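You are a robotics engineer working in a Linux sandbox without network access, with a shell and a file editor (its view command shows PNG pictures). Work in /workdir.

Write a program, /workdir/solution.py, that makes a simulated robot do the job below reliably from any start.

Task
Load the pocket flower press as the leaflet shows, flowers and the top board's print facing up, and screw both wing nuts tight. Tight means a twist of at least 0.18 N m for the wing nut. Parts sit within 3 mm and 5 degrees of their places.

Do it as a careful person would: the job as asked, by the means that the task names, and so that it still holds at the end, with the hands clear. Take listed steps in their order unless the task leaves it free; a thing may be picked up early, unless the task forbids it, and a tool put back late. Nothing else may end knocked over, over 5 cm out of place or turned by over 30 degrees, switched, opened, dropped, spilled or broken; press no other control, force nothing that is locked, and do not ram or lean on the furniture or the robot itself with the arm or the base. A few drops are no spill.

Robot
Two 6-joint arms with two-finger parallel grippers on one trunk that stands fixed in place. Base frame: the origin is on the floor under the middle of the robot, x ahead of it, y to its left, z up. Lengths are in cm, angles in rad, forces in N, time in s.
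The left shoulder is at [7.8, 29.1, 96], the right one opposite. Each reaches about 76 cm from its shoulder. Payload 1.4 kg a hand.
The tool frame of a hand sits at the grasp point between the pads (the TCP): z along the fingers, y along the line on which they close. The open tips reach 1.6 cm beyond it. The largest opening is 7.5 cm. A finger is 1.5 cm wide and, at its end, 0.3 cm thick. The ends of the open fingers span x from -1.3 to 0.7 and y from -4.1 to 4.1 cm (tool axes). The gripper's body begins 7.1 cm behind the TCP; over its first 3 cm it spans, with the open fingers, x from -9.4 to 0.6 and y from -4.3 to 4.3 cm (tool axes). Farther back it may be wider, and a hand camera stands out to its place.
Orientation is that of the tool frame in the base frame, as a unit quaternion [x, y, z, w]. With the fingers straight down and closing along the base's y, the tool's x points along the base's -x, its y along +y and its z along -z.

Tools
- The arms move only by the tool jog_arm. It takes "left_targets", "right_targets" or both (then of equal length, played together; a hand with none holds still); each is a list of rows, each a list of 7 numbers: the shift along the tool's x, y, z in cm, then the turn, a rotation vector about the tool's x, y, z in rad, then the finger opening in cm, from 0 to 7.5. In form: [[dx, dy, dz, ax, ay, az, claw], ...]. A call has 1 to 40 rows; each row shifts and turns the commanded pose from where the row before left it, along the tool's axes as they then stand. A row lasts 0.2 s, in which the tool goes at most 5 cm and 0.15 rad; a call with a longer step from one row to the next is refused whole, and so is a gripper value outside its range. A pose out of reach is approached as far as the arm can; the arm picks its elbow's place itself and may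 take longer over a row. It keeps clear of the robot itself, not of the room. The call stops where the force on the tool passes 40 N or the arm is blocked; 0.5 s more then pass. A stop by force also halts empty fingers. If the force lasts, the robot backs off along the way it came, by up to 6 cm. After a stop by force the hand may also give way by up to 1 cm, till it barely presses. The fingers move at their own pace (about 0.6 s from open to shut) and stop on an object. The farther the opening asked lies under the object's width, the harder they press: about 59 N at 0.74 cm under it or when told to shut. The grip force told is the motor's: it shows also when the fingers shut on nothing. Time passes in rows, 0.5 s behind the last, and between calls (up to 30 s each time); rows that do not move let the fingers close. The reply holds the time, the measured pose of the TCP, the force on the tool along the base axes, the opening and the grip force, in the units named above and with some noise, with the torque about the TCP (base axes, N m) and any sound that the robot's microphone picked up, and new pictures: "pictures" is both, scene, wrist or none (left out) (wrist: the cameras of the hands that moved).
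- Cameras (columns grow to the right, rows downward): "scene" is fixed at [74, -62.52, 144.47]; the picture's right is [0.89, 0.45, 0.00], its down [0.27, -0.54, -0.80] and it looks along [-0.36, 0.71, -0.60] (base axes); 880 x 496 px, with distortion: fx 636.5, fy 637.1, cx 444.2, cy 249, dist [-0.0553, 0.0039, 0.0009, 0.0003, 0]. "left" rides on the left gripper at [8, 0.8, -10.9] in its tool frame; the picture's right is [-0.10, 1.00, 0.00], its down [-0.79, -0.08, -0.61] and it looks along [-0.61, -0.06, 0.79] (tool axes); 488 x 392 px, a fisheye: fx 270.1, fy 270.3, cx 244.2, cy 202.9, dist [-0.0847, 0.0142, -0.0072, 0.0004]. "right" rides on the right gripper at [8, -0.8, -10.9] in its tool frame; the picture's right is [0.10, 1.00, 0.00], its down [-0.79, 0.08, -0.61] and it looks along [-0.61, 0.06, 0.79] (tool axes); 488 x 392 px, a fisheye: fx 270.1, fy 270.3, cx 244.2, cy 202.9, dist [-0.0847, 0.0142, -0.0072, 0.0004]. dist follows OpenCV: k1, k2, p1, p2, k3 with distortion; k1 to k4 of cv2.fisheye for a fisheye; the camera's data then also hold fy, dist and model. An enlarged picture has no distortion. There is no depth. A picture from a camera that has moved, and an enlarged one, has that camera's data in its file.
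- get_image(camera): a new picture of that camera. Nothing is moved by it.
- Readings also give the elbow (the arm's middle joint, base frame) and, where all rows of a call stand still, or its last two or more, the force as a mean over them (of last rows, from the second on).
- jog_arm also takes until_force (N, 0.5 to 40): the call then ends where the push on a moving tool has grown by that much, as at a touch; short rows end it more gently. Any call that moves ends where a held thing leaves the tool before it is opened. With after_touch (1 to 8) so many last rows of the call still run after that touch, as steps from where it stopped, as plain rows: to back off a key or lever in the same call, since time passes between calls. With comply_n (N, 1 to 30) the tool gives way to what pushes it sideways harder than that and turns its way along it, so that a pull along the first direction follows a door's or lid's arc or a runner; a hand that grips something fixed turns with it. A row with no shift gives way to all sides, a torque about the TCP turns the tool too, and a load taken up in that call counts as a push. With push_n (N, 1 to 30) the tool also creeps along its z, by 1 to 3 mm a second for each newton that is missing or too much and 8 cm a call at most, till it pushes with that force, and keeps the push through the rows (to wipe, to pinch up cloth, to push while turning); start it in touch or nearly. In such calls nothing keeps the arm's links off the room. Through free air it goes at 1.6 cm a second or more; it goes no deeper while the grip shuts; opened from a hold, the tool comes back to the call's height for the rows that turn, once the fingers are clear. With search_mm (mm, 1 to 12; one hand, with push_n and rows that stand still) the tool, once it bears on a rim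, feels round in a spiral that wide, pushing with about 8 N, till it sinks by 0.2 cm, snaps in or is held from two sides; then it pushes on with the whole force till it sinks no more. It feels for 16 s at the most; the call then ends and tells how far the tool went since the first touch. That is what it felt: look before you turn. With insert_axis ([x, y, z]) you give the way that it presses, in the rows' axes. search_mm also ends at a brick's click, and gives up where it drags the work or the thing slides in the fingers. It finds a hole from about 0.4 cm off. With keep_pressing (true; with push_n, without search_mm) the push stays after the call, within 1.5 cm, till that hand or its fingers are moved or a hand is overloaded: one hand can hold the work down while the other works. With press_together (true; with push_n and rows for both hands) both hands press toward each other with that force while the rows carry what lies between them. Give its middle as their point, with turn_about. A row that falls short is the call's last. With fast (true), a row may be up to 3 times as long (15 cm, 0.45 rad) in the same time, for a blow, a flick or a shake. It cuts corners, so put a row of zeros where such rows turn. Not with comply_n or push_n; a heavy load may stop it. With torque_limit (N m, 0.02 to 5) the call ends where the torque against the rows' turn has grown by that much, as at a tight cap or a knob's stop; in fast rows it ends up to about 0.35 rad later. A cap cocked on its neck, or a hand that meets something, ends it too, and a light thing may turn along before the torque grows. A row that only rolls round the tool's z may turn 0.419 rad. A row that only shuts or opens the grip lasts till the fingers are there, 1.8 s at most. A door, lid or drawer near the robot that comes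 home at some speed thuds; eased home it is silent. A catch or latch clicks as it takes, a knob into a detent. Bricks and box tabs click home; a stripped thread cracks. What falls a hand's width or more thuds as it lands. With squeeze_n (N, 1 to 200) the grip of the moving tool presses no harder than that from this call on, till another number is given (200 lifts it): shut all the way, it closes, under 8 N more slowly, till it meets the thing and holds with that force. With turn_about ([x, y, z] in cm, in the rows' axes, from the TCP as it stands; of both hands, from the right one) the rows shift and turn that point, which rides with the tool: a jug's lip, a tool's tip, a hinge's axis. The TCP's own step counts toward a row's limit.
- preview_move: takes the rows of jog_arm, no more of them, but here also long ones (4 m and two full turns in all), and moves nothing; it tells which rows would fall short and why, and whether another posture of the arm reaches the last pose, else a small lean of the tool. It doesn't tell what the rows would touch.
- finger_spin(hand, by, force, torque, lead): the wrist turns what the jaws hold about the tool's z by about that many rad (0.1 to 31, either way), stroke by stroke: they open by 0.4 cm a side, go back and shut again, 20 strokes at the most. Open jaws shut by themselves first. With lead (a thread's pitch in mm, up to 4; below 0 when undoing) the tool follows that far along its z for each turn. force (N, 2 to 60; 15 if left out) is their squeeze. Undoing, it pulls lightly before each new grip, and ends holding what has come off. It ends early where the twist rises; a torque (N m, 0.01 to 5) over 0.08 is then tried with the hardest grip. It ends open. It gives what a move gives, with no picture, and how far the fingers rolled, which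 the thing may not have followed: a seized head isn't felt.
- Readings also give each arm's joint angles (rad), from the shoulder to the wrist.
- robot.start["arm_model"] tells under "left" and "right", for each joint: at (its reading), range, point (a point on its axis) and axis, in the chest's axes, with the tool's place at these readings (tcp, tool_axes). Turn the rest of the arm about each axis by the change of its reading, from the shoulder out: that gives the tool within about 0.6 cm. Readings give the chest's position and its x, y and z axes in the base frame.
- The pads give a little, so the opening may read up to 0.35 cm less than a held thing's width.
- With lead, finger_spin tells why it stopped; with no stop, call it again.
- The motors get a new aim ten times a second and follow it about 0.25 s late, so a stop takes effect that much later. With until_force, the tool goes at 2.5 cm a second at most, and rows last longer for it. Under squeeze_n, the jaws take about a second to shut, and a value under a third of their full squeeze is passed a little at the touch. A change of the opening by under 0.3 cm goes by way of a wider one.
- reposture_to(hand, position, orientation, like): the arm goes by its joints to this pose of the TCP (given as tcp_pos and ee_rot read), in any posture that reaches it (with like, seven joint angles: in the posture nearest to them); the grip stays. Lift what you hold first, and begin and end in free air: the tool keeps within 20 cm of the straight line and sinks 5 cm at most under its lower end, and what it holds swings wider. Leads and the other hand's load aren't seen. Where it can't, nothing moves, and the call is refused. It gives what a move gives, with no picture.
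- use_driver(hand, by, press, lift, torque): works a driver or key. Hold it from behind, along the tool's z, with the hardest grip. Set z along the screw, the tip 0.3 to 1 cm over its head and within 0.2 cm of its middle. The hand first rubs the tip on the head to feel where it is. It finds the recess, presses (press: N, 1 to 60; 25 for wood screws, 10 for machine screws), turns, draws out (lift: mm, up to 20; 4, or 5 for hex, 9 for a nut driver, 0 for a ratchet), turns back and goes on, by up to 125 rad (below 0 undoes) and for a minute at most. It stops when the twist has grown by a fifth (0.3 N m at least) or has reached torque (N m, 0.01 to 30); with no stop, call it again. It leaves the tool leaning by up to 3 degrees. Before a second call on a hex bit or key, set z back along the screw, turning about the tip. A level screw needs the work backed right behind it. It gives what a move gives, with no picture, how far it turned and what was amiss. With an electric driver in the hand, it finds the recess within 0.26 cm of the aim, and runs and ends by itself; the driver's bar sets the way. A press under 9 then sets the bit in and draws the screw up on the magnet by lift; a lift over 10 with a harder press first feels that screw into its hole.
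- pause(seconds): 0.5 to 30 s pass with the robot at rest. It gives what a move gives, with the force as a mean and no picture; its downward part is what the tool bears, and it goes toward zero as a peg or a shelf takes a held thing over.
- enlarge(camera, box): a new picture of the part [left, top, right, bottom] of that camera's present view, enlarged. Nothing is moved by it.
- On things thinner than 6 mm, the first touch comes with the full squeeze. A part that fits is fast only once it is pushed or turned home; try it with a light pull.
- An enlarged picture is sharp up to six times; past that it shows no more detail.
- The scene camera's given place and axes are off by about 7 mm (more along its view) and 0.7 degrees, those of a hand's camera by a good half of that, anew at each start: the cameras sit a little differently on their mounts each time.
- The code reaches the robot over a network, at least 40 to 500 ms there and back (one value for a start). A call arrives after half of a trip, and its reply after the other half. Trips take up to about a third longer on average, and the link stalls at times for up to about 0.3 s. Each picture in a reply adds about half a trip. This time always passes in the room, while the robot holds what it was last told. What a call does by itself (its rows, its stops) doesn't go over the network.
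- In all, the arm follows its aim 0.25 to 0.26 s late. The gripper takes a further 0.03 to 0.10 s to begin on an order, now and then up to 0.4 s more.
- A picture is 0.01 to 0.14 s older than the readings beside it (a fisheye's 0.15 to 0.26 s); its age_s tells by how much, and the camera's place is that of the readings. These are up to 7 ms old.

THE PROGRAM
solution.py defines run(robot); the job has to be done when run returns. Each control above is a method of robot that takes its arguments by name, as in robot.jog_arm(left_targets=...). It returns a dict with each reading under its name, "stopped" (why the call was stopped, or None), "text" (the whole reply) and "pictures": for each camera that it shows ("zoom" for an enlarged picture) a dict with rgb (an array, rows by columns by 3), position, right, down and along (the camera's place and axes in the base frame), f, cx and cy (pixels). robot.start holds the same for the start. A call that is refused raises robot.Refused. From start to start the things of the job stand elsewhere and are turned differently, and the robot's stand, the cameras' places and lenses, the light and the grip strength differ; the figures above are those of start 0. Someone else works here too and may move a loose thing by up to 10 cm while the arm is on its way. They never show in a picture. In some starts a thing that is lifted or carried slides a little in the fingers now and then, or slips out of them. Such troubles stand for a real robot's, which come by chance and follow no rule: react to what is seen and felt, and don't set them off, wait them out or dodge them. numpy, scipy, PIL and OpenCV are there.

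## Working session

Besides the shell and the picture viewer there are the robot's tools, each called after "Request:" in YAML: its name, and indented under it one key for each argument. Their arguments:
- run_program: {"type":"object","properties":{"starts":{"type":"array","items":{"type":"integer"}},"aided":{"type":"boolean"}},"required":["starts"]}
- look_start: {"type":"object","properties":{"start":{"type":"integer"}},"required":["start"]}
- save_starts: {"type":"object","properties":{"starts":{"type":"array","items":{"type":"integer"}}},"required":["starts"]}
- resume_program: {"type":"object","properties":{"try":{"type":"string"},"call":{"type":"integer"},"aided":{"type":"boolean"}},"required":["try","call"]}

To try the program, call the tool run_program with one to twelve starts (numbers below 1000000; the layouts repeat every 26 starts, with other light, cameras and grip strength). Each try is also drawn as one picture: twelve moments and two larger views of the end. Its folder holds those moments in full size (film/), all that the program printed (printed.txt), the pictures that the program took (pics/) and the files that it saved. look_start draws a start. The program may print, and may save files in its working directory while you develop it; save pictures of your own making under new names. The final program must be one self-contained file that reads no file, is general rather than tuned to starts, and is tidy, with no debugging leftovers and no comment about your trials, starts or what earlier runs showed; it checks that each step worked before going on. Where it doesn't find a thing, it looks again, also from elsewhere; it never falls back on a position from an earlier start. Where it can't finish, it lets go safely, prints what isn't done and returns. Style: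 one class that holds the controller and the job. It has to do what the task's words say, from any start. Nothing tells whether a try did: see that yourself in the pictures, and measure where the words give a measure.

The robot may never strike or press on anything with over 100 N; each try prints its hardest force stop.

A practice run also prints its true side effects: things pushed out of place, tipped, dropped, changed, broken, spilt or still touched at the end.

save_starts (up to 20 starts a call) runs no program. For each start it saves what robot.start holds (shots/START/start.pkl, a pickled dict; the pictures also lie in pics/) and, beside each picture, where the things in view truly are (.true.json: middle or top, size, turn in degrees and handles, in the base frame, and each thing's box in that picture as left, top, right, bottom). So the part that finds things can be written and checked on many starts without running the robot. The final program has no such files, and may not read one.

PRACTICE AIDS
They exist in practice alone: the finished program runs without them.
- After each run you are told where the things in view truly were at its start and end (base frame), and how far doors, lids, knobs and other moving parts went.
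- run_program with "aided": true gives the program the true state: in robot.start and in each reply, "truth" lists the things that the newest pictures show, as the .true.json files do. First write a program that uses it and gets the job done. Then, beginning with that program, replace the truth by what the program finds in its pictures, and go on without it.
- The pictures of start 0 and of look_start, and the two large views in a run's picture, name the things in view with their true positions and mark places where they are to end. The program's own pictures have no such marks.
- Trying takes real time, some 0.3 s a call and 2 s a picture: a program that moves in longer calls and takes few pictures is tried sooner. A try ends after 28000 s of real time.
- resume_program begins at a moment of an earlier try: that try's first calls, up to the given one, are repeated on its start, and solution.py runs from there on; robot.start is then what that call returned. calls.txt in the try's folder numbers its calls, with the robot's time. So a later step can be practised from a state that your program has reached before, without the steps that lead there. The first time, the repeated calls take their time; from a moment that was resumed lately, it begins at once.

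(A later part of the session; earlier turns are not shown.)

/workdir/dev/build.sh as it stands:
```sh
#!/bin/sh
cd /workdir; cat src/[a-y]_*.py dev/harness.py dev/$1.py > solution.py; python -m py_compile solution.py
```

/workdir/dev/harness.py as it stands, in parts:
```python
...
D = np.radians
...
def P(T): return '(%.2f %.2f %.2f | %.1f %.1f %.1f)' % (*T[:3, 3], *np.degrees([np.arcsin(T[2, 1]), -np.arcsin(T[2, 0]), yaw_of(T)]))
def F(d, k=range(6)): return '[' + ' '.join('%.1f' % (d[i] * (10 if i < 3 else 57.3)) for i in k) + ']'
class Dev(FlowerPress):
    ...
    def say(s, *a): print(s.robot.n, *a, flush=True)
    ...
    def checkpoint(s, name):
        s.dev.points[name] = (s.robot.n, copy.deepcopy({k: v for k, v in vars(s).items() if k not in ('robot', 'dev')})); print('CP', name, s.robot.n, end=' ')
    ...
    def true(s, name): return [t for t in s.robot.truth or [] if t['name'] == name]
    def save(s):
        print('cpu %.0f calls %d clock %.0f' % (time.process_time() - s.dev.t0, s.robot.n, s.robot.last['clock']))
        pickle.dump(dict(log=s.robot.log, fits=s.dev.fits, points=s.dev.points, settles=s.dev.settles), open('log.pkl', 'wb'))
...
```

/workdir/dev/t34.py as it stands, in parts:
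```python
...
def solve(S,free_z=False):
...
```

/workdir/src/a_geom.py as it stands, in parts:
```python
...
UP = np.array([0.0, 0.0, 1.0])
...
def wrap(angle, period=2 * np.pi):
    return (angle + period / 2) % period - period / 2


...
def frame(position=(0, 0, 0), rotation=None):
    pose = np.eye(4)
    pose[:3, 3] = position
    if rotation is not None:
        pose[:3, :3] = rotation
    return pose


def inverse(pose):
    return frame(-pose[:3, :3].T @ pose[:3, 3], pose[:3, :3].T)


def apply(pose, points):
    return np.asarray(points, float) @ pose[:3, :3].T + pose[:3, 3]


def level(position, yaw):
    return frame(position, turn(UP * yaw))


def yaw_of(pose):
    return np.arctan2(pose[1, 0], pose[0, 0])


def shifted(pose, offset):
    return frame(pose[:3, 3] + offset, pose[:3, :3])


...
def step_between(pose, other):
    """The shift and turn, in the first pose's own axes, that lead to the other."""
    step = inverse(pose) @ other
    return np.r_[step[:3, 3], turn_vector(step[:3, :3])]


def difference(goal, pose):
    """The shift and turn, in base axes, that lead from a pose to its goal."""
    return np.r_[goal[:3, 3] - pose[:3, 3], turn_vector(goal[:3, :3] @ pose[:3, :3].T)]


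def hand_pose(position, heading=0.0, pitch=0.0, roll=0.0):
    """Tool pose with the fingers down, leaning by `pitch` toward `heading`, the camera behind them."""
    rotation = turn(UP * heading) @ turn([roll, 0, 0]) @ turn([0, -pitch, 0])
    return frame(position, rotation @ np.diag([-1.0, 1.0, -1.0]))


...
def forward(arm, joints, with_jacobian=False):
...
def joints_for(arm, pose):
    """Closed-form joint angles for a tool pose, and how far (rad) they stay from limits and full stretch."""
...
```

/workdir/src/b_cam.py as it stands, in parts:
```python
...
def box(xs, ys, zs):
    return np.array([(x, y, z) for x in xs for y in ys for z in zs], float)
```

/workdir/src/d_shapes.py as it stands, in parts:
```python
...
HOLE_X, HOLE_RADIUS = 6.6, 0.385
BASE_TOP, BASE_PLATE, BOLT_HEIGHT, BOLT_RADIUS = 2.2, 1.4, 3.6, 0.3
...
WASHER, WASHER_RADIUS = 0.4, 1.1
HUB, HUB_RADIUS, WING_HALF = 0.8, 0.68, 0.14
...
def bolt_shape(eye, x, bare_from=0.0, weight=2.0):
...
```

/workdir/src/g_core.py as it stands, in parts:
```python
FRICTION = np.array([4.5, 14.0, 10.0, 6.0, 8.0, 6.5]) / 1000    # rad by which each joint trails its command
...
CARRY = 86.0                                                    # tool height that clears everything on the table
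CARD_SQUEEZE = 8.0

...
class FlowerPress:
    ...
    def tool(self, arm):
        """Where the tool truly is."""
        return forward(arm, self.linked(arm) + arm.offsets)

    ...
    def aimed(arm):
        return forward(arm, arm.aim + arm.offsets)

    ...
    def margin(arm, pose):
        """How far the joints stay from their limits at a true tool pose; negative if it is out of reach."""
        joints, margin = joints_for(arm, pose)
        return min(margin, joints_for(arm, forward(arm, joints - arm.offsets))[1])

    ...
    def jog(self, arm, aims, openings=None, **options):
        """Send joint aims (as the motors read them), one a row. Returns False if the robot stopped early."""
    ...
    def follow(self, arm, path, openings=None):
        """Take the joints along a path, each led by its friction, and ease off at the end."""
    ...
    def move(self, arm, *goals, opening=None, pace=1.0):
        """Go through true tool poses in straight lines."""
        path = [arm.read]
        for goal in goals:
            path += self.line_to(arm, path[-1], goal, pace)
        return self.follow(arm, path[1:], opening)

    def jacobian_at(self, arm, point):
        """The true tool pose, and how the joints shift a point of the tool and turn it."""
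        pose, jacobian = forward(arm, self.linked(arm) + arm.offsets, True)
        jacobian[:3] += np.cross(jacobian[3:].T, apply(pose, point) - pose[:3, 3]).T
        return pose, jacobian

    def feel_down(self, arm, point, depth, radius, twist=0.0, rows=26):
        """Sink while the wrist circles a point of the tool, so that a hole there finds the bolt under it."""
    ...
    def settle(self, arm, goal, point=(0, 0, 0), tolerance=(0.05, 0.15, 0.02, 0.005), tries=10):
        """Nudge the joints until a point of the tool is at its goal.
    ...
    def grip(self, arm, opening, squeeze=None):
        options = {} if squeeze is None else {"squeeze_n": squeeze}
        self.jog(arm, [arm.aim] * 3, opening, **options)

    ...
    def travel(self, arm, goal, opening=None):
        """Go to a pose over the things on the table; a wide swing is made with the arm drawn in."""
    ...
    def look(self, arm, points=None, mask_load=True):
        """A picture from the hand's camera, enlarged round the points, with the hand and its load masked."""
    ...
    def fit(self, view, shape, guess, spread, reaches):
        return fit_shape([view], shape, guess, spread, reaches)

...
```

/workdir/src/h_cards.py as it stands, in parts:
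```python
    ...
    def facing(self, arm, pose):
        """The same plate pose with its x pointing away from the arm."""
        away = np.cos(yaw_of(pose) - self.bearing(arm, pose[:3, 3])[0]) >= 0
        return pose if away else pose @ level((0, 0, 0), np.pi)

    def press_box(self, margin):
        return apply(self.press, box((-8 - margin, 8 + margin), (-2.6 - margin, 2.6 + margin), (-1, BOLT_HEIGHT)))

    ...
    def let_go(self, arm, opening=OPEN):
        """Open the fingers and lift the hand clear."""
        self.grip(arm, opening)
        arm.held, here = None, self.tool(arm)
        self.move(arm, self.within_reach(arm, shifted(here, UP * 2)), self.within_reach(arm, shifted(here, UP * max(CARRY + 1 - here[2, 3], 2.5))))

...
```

```bash
cd /workdir; cat >> src/d_shapes.py <<'E'


# Height and reach are of the origin over the part's underside and of the part above the origin.
PARTS = {"washer": Record(shape=washer_shape, height=WASHER, spot=-WASHER / 2, body=box((-1.1, 1.1), (-1.1, 1.1), (0, -WASHER))),
         "nut": Record(shape=nut_shape, height=HUB, spot=0.0, body=box((-1.7, 1.7), (-0.7, 0.7), (1.1, -HUB)))}
E
cat > src/i_parts.py <<'E'

    # ---- washers and nuts ------------------------------------------------------------------------------------

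    @staticmethod
    def pinching(spot, heading, pitch):
        """The tool pose that has a spot between the ends of the pads."""
        pose = hand_pose((0, 0, 0), heading, pitch)
        return shifted(pose, spot - apply(pose, PINCH))

    def bolt_tip(self, end):
        return apply(self.press, (end * HOLE_X, 0, BOLT_HEIGHT))

    def sight_part(self, arm, kind, guess, spread, reaches, room=1.5):
        part = PARTS[kind]
        view = self.look(arm, apply(guess, part.body + np.sign(part.body - part.body.mean(0)) * room), mask_load=False)
        return self.fit(view, part.shape, guess, spread, reaches)
E
sed -i 's/^CARD_SQUEEZE = 8.0/CARD_SQUEEZE, PART_SQUEEZE = 8.0, 30.0\nPINCH = np.array([0.1, 0.0, 1.15])                              # where the pads hold a small part, in tool axes/' src/g_core.py
cat > dev/e9.py <<'E'
def T(s,name,near,dz):
    t=min(s.true(name),key=lambda t:np.linalg.norm(np.array(t['centre'])-near)); return t
def take(s,arm,kind,pose,heading,pitch,opening):
    part=PARTS[kind]
    g=lambda:s.pinching(apply(pose,(0,0,part.spot)),heading,pitch)
    s.travel(arm,shifted(g(),UP*3.5),opening)
    f=s.sight_part(arm,kind,pose,[.3,.3,.3,.015,.015,.1],(50,12,4)); s.say('far',F(step_between(pose,f.pose)),'q%.2f'%f.quality,'margin %.2f'%s.margin(arm,g())); pose=f.pose
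    s.move(arm,shifted(g(),UP*.3),pace=.5); s.settle(arm,g(),PINCH,(.1,.1,.02,.02),5)
    f=s.sight_part(arm,kind,pose,[.2,.2,.2,.015,.015,.05],(24,8,4),.6); s.say('near',F(step_between(pose,f.pose)),'q%.2f'%f.quality,F(difference(g(),s.tool(arm)))); pose=f.pose
    s.grip(arm,0,PART_SQUEEZE); s.say('width',arm.width)
    arm.held=Record(kind=kind,pose=inverse(s.tool(arm))@pose,origin=s.tool(arm),body=part.body)
    s.move(arm,shifted(s.tool(arm),UP*1.5),shifted(s.tool(arm),UP*5),pace=.6)
    hand(s,arm)
def hand(s,arm):
    G=s.tool(arm)@arm.held.pose
    f=s.sight_part(arm,arm.held.kind,G,[.2,.2,.2,.05,.05,.1],(24,8,4),.5); s.say('hand',F(step_between(G,f.pose)),'q%.2f'%f.quality,'doubt',F(f.doubt),P(f.pose))
    arm.held.pose=inverse(s.tool(arm))@f.pose
def over(s,arm,end,heading,pitch):
    part=PARTS[arm.held.kind]
    def tool_for(tip,h):
        p=s.tool(arm)@arm.held.pose; R=level((0,0,0),yaw_of(hand_pose((0,0,0),heading,pitch)@arm.held.pose))
        return shifted(R,tip+UP*(h+part.height))@inverse(arm.held.pose)
    s.travel(arm,tool_for(s.bolt_tip(end),1.3))
    hand(s,arm)
    v=s.look(arm,s.press_box(.8)); f=s.fit(v,s.press_outline,s.press,[.3,.3,.3,.015,.015,.015],(16,6,4)); s.say('press',F(step_between(s.press,f.pose)),'q%.2f'%f.quality,F(f.doubt))
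    tip=apply(f.pose,(end*HOLE_X,0,BOLT_HEIGHT)); v=s.look(arm,tip+box((-1.5,1.5),(-1.5,1.5),(-1,0)))
    b=s.fit(v,lambda e:bolt_shape(e,end*HOLE_X,3.0 if arm.held.kind=='nut' else 2.6),f.pose,[.1,.1,.03,.0001,.0001,.0001],(16,6,4)); s.say('bolt',F(step_between(f.pose,b.pose)),'q%.2f'%b.quality)
    tip=apply(b.pose,(end*HOLE_X,0,BOLT_HEIGHT)); pt=apply(arm.held.pose,(0,0,-part.height))
    s.move(arm,tool_for(tip,.45),pace=.5); s.settle(arm,tool_for(tip,.3),pt,(.05,.12,.02,.02),7); s.say('settled',F(s.dev.settles[-1][4]),'margin %.2f'%s.margin(arm,s.tool(arm)))
    return tip,pt
def run(robot):
    s=Dev(robot,'015_start2','right')
    try:
        arm=s.right; s.press=s.facing(s.left,s.press)
        take(s,arm,'washer',level((51.3,-12.6,78.0),0),D(20),D(25),4.0)
        tip,pt=over(s,arm,1,D(40),D(25)); print(s.true('thick washer'),s.true('pocket press base'),tip)
        s.feel_down(arm,pt,apply(s.tool(arm),pt)[2]-tip[2]+.6,.13); hand(s,arm); print(s.true('thick washer')[0])
        s.let_go(arm,4.0)
        s.checkpoint('w1')
        take(s,arm,'nut',level((55.1,-10.2,77.4),D(-58)),D(32),D(25),5.0)
        tip,pt=over(s,arm,1,D(85),D(25)); print(s.true('wing nut'),s.true('thick washer'),tip)
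        s.tip,s.pt=tip,pt; s.checkpoint('n1')
    except Unfinished as e: s.say('UNFINISHED',e)
    finally: s.save()
E
dev/build.sh e9
```

```text
(no output)
```

Request:
resume_program:
  try: "015_start2"
  call: 229
  aided: true

```text
start 2: the program ran to its end; ended at 453 s after 37 calls; force stops 0; side effects: pp nut0 is still touched; picture: runs/016_start2/film.png
truly, at the start (base frame, cm): pocket press base middle [43.1, 6.4, 78.9], turned -46.0 degrees; fern blotter middle [60.9, -2.6, 77.8], turned -42.0 degrees; vent card middle [49.5, 12.4, 77.8], turned -48.0 degrees; daisy blotter middle [35.5, 31.0, 77.8], turned -34.0 degrees; vent card middle [32.2, 2.6, 77.8], turned -46.0 degrees; top board middle [43.9, 37.9, 78.1], turned -49.0 degrees; thick washer middle [51.3, -12.6, 78.0], turned -58.0 degrees; thick washer middle [54.3, -17.3, 78.0], turned -58.0 degrees; wing nut middle [55.1, -10.2, 77.7], turned -58.0 degrees; wing nut middle [58.1, -15.0, 77.7], turned -58.0 degrees; paper cup middle [30.9, 49.4, 80.5], turned 135.0 degrees; drying rest middle [35.5, 31.0, 76.8], turned -34.0 degrees; petal card middle [44.2, 51.2, 76.1], turned 133.0 degrees; drying rest middle [43.9, 37.9, 76.8], turned -49.0 degrees; waxed sheet middle [26.9, 24.0, 76.0], turned 135.0 degrees; ruled pad middle [3.3, 56.9, 76.2], turned 138.0 degrees
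truly, at the end (base frame, cm): pocket press base middle [42.8, 6.6, 78.9], turned -46.0 degrees; fern blotter middle [42.8, 6.6, 78.4], turned -46.0 degrees; vent card middle [42.8, 6.7, 78.8], turned -46.0 degrees; daisy blotter middle [42.7, 6.6, 79.2], turned -46.0 degrees; vent card middle [42.8, 6.6, 79.6], turned -46.0 degrees; top board middle [42.8, 6.7, 80.3], turned -46.0 degrees; thick washer middle [47.3, 1.7, 81.0], turned -37.0 degrees; thick washer middle [54.3, -17.3, 78.0], turned -56.0 degrees; wing nut middle [47.2, 1.5, 83.2], turned -5.0 degrees; wing nut middle [57.9, -14.9, 77.7], turned -56.0 degrees; drying rest middle [49.5, 12.4, 76.8], turned -48.0 degrees; drying rest middle [60.9, -2.6, 76.8], turned -42.0 degrees; drying rest middle [32.2, 2.6, 76.8], turned -46.0 degrees; peg board middle [54.5, -13.8, 77.0], turned -56.0 degrees; drying rest middle [35.5, 31.0, 76.8], turned -34.0 degrees; drying rest middle [43.9, 37.9, 76.8], turned -49.0 degrees
231 far [1.2 1.3 -2.1 -0.4 1.0 0.0] q0.89 margin 1.17
235 near [0.5 -0.0 -0.3 -0.1 0.2 0.0] q0.85 [0.1 0.2 -0.1 0.2 0.1 -0.0]
236 width 2.05
238 hand [0.5 0.6 -0.0 0.3 -0.2 0.0] q0.81 doubt [0.6 0.2 0.4 0.3 0.3 5.7] (51.25 -12.53 82.55 | -0.3 1.4 0.0)
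240 hand [-0.2 0.8 -0.1 -0.1 0.2 0.0] q0.79 doubt [0.7 0.3 0.5 0.3 0.3 5.7] (47.14 1.42 83.36 | 0.0 0.3 19.8)
241 press [-0.5 3.8 -1.7 0.3 0.4 0.0] q0.60 [0.2 0.3 0.4 0.3 0.4 0.3]
242 bolt [-0.6 0.4 0.1 -0.0 -0.0 0.0] q0.93
244 settled [0.3 -0.2 0.0 -0.3 -0.4 -0.1] margin 0.97
[{'name': 'thick washer', 'centre': [47.2, 1.7, 82.4], 'size': [2.2, 2.2, 0.4], 'yaw': -37.0, 'tilt': 1, 'foot_top_z': [82.2, 82.6]}, {'name': 'thick washer', 'centre': [54.3, -17.3, 78.0], 'size': [2.2, 2.2, 0.4], 'yaw': -58.0, 'tilt': 0, 'foot_top_z': [77.8, 78.2]}] [{'name': 'pocket press base', 'centre': [42.8, 6.6, 78.9], 'size': [16.0, 7.2, 5.8], 'yaw': -46.0, 'tilt': 0, 'foot_top_z': [76.0, 81.8]}] [47.51  1.83 81.59]
246 hand [-0.1 -0.3 0.4 -0.1 -0.1 0.0] q0.72 doubt [0.7 0.3 0.5 0.3 0.4 5.7] (47.50 1.84 81.34 | 0.4 0.1 20.0)
{'name': 'thick washer', 'centre': [47.3, 1.7, 81.4], 'size': [2.2, 2.2, 0.4], 'yaw': -37.0, 'tilt': 1, 'foot_top_z': [81.2, 81.6]}
CP w1 248 250 far [-0.5 0.8 -3.0 -1.4 0.3 0.3] q0.91 margin 0.95
256 near [0.1 0.2 0.6 -0.1 -0.0 -0.2] q0.83 [1.0 0.2 -1.1 0.3 -0.1 -0.0]
257 width 3.27
259 hand [-0.9 -0.4 0.8 0.2 2.4 0.5] q0.76 doubt [0.0 0.3 0.2 0.2 0.3 0.5] (55.13 -10.07 81.96 | -1.6 2.7 -57.5)
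261 hand [-1.0 0.1 0.4 0.0 -0.7 -0.8] q0.81 doubt [0.0 0.3 0.2 0.2 0.3 0.5] (47.22 1.32 83.75 | -0.2 -0.6 -5.4)
262 press [-1.5 1.2 -0.8 0.1 -0.0 -0.2] q0.67 [0.2 0.1 0.2 0.2 0.1 0.1]
263 bolt [0.2 0.3 0.0 -0.0 0.0 0.0] q0.47
266 settled [-0.2 0.2 -0.1 -0.1 -0.1 0.0] margin 0.76
[{'name': 'wing nut', 'centre': [47.2, 1.5, 83.2], 'size': [3.4, 1.4, 1.9], 'yaw': -5.0, 'tilt': 1, 'foot_top_z': [82.3, 84.2]}, {'name': 'wing nut', 'centre': [57.9, -14.9, 77.7], 'size': [3.4, 1.4, 1.9], 'yaw': -56.0, 'tilt': 0, 'foot_top_z': [76.8, 78.7]}] [{'name': 'thick washer', 'centre': [47.3, 1.7, 81.0], 'size': [2.2, 2.2, 0.4], 'yaw': -37.0, 'tilt': 0, 'foot_top_z': [80.8, 81.2]}, {'name': 'thick washer', 'centre': [54.3, -17.3, 78.0], 'size': [2.2, 2.2, 0.4], 'yaw': -56.0, 'tilt': 0, 'foot_top_z': [77.8, 78.2]}] [47.26  1.66 81.73]
CP n1 266 cpu 2 calls 266 clock 452
```

```bash
cd /workdir; python - <<'E'
s=open('dev/e9.py').read(); open('dev/lib2.py','w').write(s[:s.index('def run')]+'''
def tn(s,tag=''):
    s.robot.enlarge(camera='right',box=[150,100,350,300])
    t=min(s.true('wing nut'),key=lambda t:np.linalg.norm(np.array(t['centre'])-s.tip)); b=(s.true('pocket press base') or [None])[0]
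    a=s.right; s.say(tag,'nut',t['centre'][:2],t['foot_top_z'],t['yaw'],t['tilt'],'base',b and (b['centre'],b['yaw'],b['tilt']),'| pinch',apply(s.tool(a),PINCH),'w',a.width,'lag',(a.aim-a.read)*1000)
def swing(s,arm,start,axis,angle,sink=0,step=.12):
    n=int(np.ceil(abs(angle)/step))+1; k=np.linspace(0,1,n+1)[1:]
    return [joints_for(arm,level(axis-UP*sink*x,angle*x)@frame(-axis)@start)[0]-arm.offsets for x in k]
''')
E
cat dev/lib2.py > dev/e10.py; cat >> dev/e10.py <<'E'
def run(robot):
    s=Dev(robot,'016_start2','n1')
    try:
        arm=s.right; tip,pt=s.tip,s.pt; tn(s)
        s.feel_down(arm,pt,apply(s.tool(arm),pt)[2]-tip[2]+.6,.13); tn(s,'felt'); hand(s,arm)
        s.checkpoint('n2')
        axis=apply(s.tool(arm),pt); start=s.aimed(arm)
        for k in range(3):
            st=level(axis,-k*D(30))@frame(-axis)@start
            s.follow(arm,swing(s,arm,st,axis,-D(30))); tn(s,'turned')
        hand(s,arm)
        s.grip(arm,5.0); tn(s,'open')
        s.checkpoint('n3')
    except Unfinished as e: s.say('UNFINISHED',e)
    finally: s.save()
E
dev/build.sh e10
```

```text
(no output)
```

Request:
resume_program:
  try: "016_start2"
  call: 266
  aided: true

```text
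start 2: the program ran to its end; ended at 470 s after 13 calls; force stops 0; side effects: none; picture: runs/017_start2/film.png
truly, at the start (base frame, cm): pocket press base middle [43.1, 6.4, 78.9], turned -46.0 degrees; fern blotter middle [60.9, -2.6, 77.8], turned -42.0 degrees; vent card middle [49.5, 12.4, 77.8], turned -48.0 degrees; daisy blotter middle [35.5, 31.0, 77.8], turned -34.0 degrees; vent card middle [32.2, 2.6, 77.8], turned -46.0 degrees; top board middle [43.9, 37.9, 78.1], turned -49.0 degrees; thick washer middle [51.3, -12.6, 78.0], turned -58.0 degrees; thick washer middle [54.3, -17.3, 78.0], turned -58.0 degrees; wing nut middle [55.1, -10.2, 77.7], turned -58.0 degrees; wing nut middle [58.1, -15.0, 77.7], turned -58.0 degrees; paper cup middle [30.9, 49.4, 80.5], turned 135.0 degrees; drying rest middle [35.5, 31.0, 76.8], turned -34.0 degrees; petal card middle [44.2, 51.2, 76.1], turned 133.0 degrees; drying rest middle [43.9, 37.9, 76.8], turned -49.0 degrees; waxed sheet middle [26.9, 24.0, 76.0], turned 135.0 degrees; ruled pad middle [3.3, 56.9, 76.2], turned 138.0 degrees
truly, at the end (base frame, cm): pocket press base middle [44.1, 6.6, 78.9], turned -57.0 degrees; fern blotter middle [44.0, 6.6, 78.4], turned -57.0 degrees; vent card middle [44.1, 6.6, 78.8], turned -57.0 degrees; daisy blotter middle [44.0, 6.6, 79.2], turned -57.0 degrees; vent card middle [44.0, 6.6, 79.6], turned -57.0 degrees; top board middle [44.0, 6.6, 80.3], turned -57.0 degrees; thick washer middle [47.6, 1.0, 81.0], turned -48.0 degrees; thick washer middle [54.3, -17.3, 78.0], turned -56.0 degrees; wing nut middle [47.7, 1.1, 82.6], turned -94.0 degrees; wing nut middle [57.9, -14.9, 77.7], turned -56.0 degrees; drying rest middle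 [49.5, 12.4, 76.8], turned -48.0 degrees; drying rest middle [60.9, -2.6, 76.8], turned -42.0 degrees; drying rest middle [32.2, 2.6, 76.8], turned -46.0 degrees; peg board middle [54.5, -13.8, 77.0], turned -56.0 degrees; paper cup middle [30.9, 49.4, 80.5], turned 135.0 degrees; drying rest middle [35.5, 31.0, 76.8], turned -34.0 degrees
267  nut [47.2, 1.5] [82.3, 84.2] -5.0 1 base ([42.8, 6.6, 78.9], -46.0, 0) | pinch [47.32  1.56 82.8 ] w 3.27 lag [-0.18  2.26 -4.02  3.64 -2.03  0.13]
269 felt nut [47.1, 1.5] [81.7, 83.6] -5.0 1 base ([42.8, 6.6, 78.9], -46.0, 0) | pinch [47.17  1.5  82.25] w 3.27 lag [ 0.46  8.75 -1.48 -8.78  1.78 -1.55]
270 hand [-0.3 -0.2 0.5 -0.1 0.2 0.5] q0.82 doubt [0.0 0.3 0.2 0.2 0.3 0.5] (47.10 1.56 82.32 | -0.0 0.5 -4.8)
CP n2 270 272 turned nut [47.4, 1.7] [81.6, 83.5] -34.0 0 base ([42.8, 6.5, 78.9], -46.0, 0) | pinch [47.53  1.69 82.13] w 3.23 lag [-0.84 -0.39  8.27 -0.56  3.15  6.91]
274 turned nut [47.4, 1.4] [81.6, 83.5] -64.0 0 base ([43.1, 6.4, 78.9], -50.0, 0) | pinch [47.54  1.36 82.15] w 3.23 lag [ 0.47  3.27  2.5   0.35 -3.82 11.34]
276 turned nut [47.6, 1.0] [81.6, 83.5] -94.0 0 base ([44.0, 6.6, 78.9], -57.0, 0) | pinch [47.64  1.09 82.18] w 3.27 lag [  2.55   2.54   3.26   1.37 -17.12  16.04]
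277 hand [-0.1 0.1 0.6 -1.6 0.8 1.2] q0.73 doubt [0.0 0.3 0.2 0.3 0.3 0.6] (47.74 1.13 82.26 | -0.7 0.5 -93.1)
279 open nut [47.7, 1.1] [81.6, 83.5] -94.0 0 base ([44.1, 6.6, 78.9], -57.0, 0) | pinch [47.53  1.19 82.05] w 4.95 lag [  2.4    3.57  -2.69   5.83 -10.18   7.01]
CP n3 279 cpu 1 calls 279 clock 470
```

```bash
cd /workdir; cat >> dev/lib2.py <<'E'
K=np.array([80,80,80,10,10,10.])*100
def load_(s,arm,q,push):
    pose,J=forward(arm,q+arm.offsets,True); J[:3]+=np.cross(J[3:].T,apply(pose,PINCH)-pose[:3,3]).T
    return -push*J[2]/K
def wrench(s,arm,lead):
    pose,J=s.jacobian_at(arm,PINCH); w=np.linalg.solve(J.T,K*(arm.aim-arm.read-lead*FRICTION)); return np.r_[w[:3],w[3:]/100]
def stroke(s,arm,angle,push,parts=1):
    start=s.tool(arm); axis=apply(start,PINCH); q0=arm.read
    path=swing(s,arm,start,axis,angle); path=[q+q0-(joints_for(arm,start)[0]-arm.offsets) for q in path]
    aims=[q0+load_(s,arm,q0,push*k) for k in(.4,.8,1)]; lead=np.zeros(6); leads=[lead]*3
    for b,q in zip([q0]+path,path):
        lead=np.clip(lead+(q-b)/.004,-1,1); aims.append(q+lead*FRICTION+load_(s,arm,q,push)); leads.append(lead)
    for idx in np.array_split(np.arange(len(aims)),parts):
        s.jog(arm,[aims[i] for i in idx]+[aims[idx[-1]]]); w=wrench(s,arm,leads[idx[-1]]); r=s.robot.last
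        tn(s,'F %s T %s ft %s %s'%(w[:3].round(1),w[3:].round(2),r[arm.side+'_ft_force'],r[arm.side+'_torque']))
    q=arm.read; s.jog(arm,[q+load_(s,arm,q,push*.5),q,q])
E
sed -i "s/,'w',a.width,'lag',(a.aim-a.read)\*1000)/,'w',a.width)/; s/'base',b and (b\['centre'\],b\['yaw'\],b\['tilt'\])/'base',b and (b['centre'][:2],b['yaw'])/" dev/lib2.py
cat dev/lib2.py > dev/e10.py; cat >> dev/e10.py <<'E'
def run(robot):
    s=Dev(robot,'017_start2','n2')
    try:
        arm=s.right; tip,pt=s.tip,s.pt; tn(s)
        stroke(s,arm,-D(90),10,3); hand(s,arm)
        for k in range(8):
            nut=s.tool(arm)@arm.held.pose
            s.grip(arm,5.0)
            g=s.pinching(nut[:3,3],D(85),D(25)); here=s.tool(arm)
            s.follow(arm,swing(s,arm,s.pinching(nut[:3,3],D(-5),D(25)),nut[:3,3],D(90)))
            f=s.sight_part(arm,'nut',nut,[.3,.3,.2,.015,.015,.1],(30,8,4),.8); s.say('  see',F(step_between(nut,f.pose)),'q%.2f'%f.quality,P(f.pose)); nut=f.pose
            h=D(85)+wrap(yaw_of(nut)-D(85),np.pi/2); s.settle(arm,s.pinching(nut[:3,3],h,D(25)),PINCH,(.12,.12,.02,.03),4)
            s.grip(arm,0,200); arm.held.pose=inverse(s.tool(arm))@nut
            stroke(s,arm,D(-5)-h,10)
        s.checkpoint('n3')
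    except Unfinished as e: s.say('UNFINISHED',e)
    finally: s.save()
E
dev/build.sh e10
```

```text
(no output)
```

Request:
resume_program:
  try: "017_start2"
  call: 270
  aided: true

```text
start 2: the program ran to its end; ended at 611 s after 85 calls; force stops 0; side effects: none; picture: runs/018_start2/film.png
truly, at the start (base frame, cm): pocket press base middle [43.1, 6.4, 78.9], turned -46.0 degrees; fern blotter middle [60.9, -2.6, 77.8], turned -42.0 degrees; vent card middle [49.5, 12.4, 77.8], turned -48.0 degrees; daisy blotter middle [35.5, 31.0, 77.8], turned -34.0 degrees; vent card middle [32.2, 2.6, 77.8], turned -46.0 degrees; top board middle [43.9, 37.9, 78.1], turned -49.0 degrees; thick washer middle [51.3, -12.6, 78.0], turned -58.0 degrees; thick washer middle [54.3, -17.3, 78.0], turned -58.0 degrees; wing nut middle [55.1, -10.2, 77.7], turned -58.0 degrees; wing nut middle [58.1, -15.0, 77.7], turned -58.0 degrees; paper cup middle [30.9, 49.4, 80.5], turned 135.0 degrees; drying rest middle [35.5, 31.0, 76.8], turned -34.0 degrees; petal card middle [44.2, 51.2, 76.1], turned 133.0 degrees; drying rest middle [43.9, 37.9, 76.8], turned -49.0 degrees; waxed sheet middle [26.9, 24.0, 76.0], turned 135.0 degrees; ruled pad middle [3.3, 56.9, 76.2], turned 138.0 degrees
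truly, at the end (base frame, cm): pocket press base middle [42.9, 7.6, 78.9], turned -42.0 degrees; fern blotter middle [42.8, 7.7, 78.4], turned -42.0 degrees; vent card middle [42.8, 7.7, 78.8], turned -42.0 degrees; daisy blotter middle [42.7, 7.6, 79.2], turned -42.0 degrees; vent card middle [42.8, 7.7, 79.6], turned -42.0 degrees; top board middle [42.9, 7.8, 80.3], turned -42.0 degrees; thick washer middle [47.8, 3.3, 81.0], turned -46.0 degrees; thick washer middle [54.3, -17.3, 78.0], turned -56.0 degrees; wing nut middle [49.2, 6.7, 76.7], turned 139.0 degrees; wing nut middle [57.9, -14.9, 77.7], turned -56.0 degrees; drying rest middle [32.2, 2.6, 76.8], turned -46.0 degrees; peg board middle [54.5, -13.8, 77.0], turned -56.0 degrees; drying rest middle [49.5, 12.4, 76.8], turned -48.0 degrees; drying rest middle [60.9, -2.6, 76.8], turned -42.0 degrees; paper cup middle [30.9, 49.4, 80.5], turned 135.0 degrees; drying rest middle [35.5, 31.0, 76.8], turned -34.0 degrees
0) | pinch [47.02  1.67 82.04] w 3.27
277 F [ -6.7  -7.2 -10.7] T [ 1.66 -1.81  0.52] ft [-3.2, -2.8, 10.3] [0.04, -0.08, 0.05] nut [47.1, 1.9] [81.7, 83.7] -94.0 2 base ([42.8, 6.6], -46.0) | pinch [47.1   1.78 82.09] w 3.27
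279 hand [-0.1 -0.3 0.3 0.5 0.4 0.7] q0.74 doubt [0.0 0.3 0.2 0.2 0.3 0.5] (47.30 1.88 82.38 | 0.8 1.2 -93.8)
282   see [-3.7 -3.6 -1.2 0.8 -1.2 0.3] q0.60 (46.97 2.27 82.27 | 1.6 -0.0 -93.4)
286 F [ 5.5  6.1 -7.1] T [-1.54  1.88 -0.56] ft [-2.7, -3.9, 8.9] [0.05, -0.04, 0.06] nut [47.6, 2.0] [81.7, 83.7] 174.0 3 base ([42.8, 6.6], -46.0) | pinch [47.49  2.1  81.98] w 1.22
290   see [3.0 0.4 0.3 -0.5 0.4 1.8] q0.19 (47.41 2.16 82.27 | 0.8 1.6 176.5)
293 F [ -3.4  -2.8 -10.1] T [ 0.75 -0.86  0.19] ft [-5.0, -5.4, 8.8] [0.05, -0.06, 0.1] nut [48.1, 3.9] [80.0, 82.5] 166.0 122 base ([42.8, 6.6], -46.0) | pinch [47.66  1.83 81.98] w 0.0
297   see [-2.2 2.0 -1.1 -0.2 0.2 0.5] q0.14 (47.53 1.80 82.13 | 0.4 2.4 85.5)
304 F [ 6.8  7.9 -6.1] T [-1.66  1.97 -0.62] ft [-3.5, -6.6, 7.5] [0.05, -0.06, 0.07] nut [49.1, 6.4] [75.5, 77.8] 130.0 90 base ([42.8, 6.6], -46.0) | pinch [46.72  0.43 81.  ] w 0.0
308   see [-1.4 -4.8 0.6 0.0 -0.4 -0.1] q0.23 (46.58 0.07 81.00 | -3.2 3.9 -5.1)
315 F [11.2 10.3  1.1] T [-2.66  3.08 -0.76] ft [-3.5, -3.9, 0.7] [0.06, 0.02, 0.07] nut [49.2, 6.6] [75.4, 78.1] 137.0 82 base ([42.8, 7.6], -42.0) | pinch [43.51 -1.75 77.06] w 0.0
319   see [-0.7 3.1 0.4 0.3 0.7 1.2] q0.28 (43.44 -2.00 76.35 | -10.3 -0.2 -93.3)
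325 F [  6.9   6.  -10. ] T [-1.39  1.87 -0.51] ft [-2.5, -3.7, 10.7] [0.07, 0.0, 0.07] nut [49.2, 6.7] [75.4, 78.1] 139.0 82 base ([42.9, 7.6], -42.0) | pinch [43.13 -2.47 76.21] w 0.0
329   see [-1.7 -3.2 -1.7 1.2 0.2 12.3] q0.34 (43.40 -2.17 76.28 | -8.2 2.4 -172.7)
336 F [ 6.   5.7 -9.9] T [-1.3   1.63 -0.47] ft [-2.5, -2.8, 11.8] [0.07, 0.0, 0.06] nut [49.2, 6.7] [75.4, 78.1] 139.0 82 base ([42.9, 7.6], -42.0) | pinch [42.91 -2.65 76.22] w 0.0
340   see [-1.3 -0.7 1.9 -1.3 -0.9 4.0] q0.27 (42.94 -3.00 76.49 | -9.5 3.0 89.3)
346 F [ 8.   7.3 -9.6] T [-1.71  2.2  -0.63] ft [-3.7, -3.4, 10.7] [0.04, -0.06, 0.08] nut [49.2, 6.7] [75.4, 78.1] 139.0 82 base ([42.9, 7.6], -42.0) | pinch [42.51 -3.68 76.2 ] w 0.0
350   see [-4.0 -1.6 -0.2 0.1 0.6 -1.4] q0.30 (42.19 -3.84 76.41 | -10.3 3.1 -6.3)
354 F [ 6.1  5.2 -9.9] T [-1.2   1.67 -0.41] ft [-3.4, -4.7, 11.7] [0.04, -0.04, 0.05] nut [49.2, 6.7] [75.4, 78.1] 139.0 82 base ([42.9, 7.6], -42.0) | pinch [41.73 -4.49 76.19] w 0.0
CP n3 355 cpu 2 calls 355 clock 610
```

```bash
cd /workdir; head -5 runs/018_start2/printed.txt; cd dev; python fits.py 018_start2 4 1 279 282 290; python fits.py 017_start2 4 1 270 277; cp a.png b.png;  python fits.py 016_start2 5 0.8 230-266
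```

```text
271  nut [47.1, 1.5] [81.7, 83.6] -5.0 1 base ([42.8, 6.6], -46.0) | pinch [47.13  1.47 82.3 ] w 3.27
273 F [ 4.1  3.  -8.3] T [-0.93  1.13  0.1 ] ft [-0.5, -1.4, 7.8] [0.09, 0.0, 0.08] nut [47.0, 1.6] [81.7, 83.6] -22.0 2 base ([42.8, 6.6], -46.0) | pinch [47.03  1.5  82.05] w 3.27
275 F [-4.1 -3.7 -9.8] T [ 0.85 -1.06  0.03] ft [-2.6, -2.9, 9.9] [0.07, -0.09, 0.1] nut [47.0, 1.7] [81.7, 83.6] -58.0 2 base ([42.8, 6.6], -46.0) | pinch [47.02  1.67 82.04] w 3.27
277 F [ -6.7  -7.2 -10.7] T [ 1.66 -1.81  0.52] ft [-3.2, -2.8, 10.3] [0.04, -0.08, 0.05] nut [47.1, 1.9] [81.7, 83.7] -94.0 2 base ([42.8, 6.6], -46.0) | pinch [47.1   1.78 82.09] w 3.27
279 hand [-0.1 -0.3 0.3 0.5 0.4 0.7] q0.74 doubt [0.0 0.3 0.2 0.2 0.3 0.5] (47.30 1.88 82.38 | 0.8 1.2 -93.8)
```

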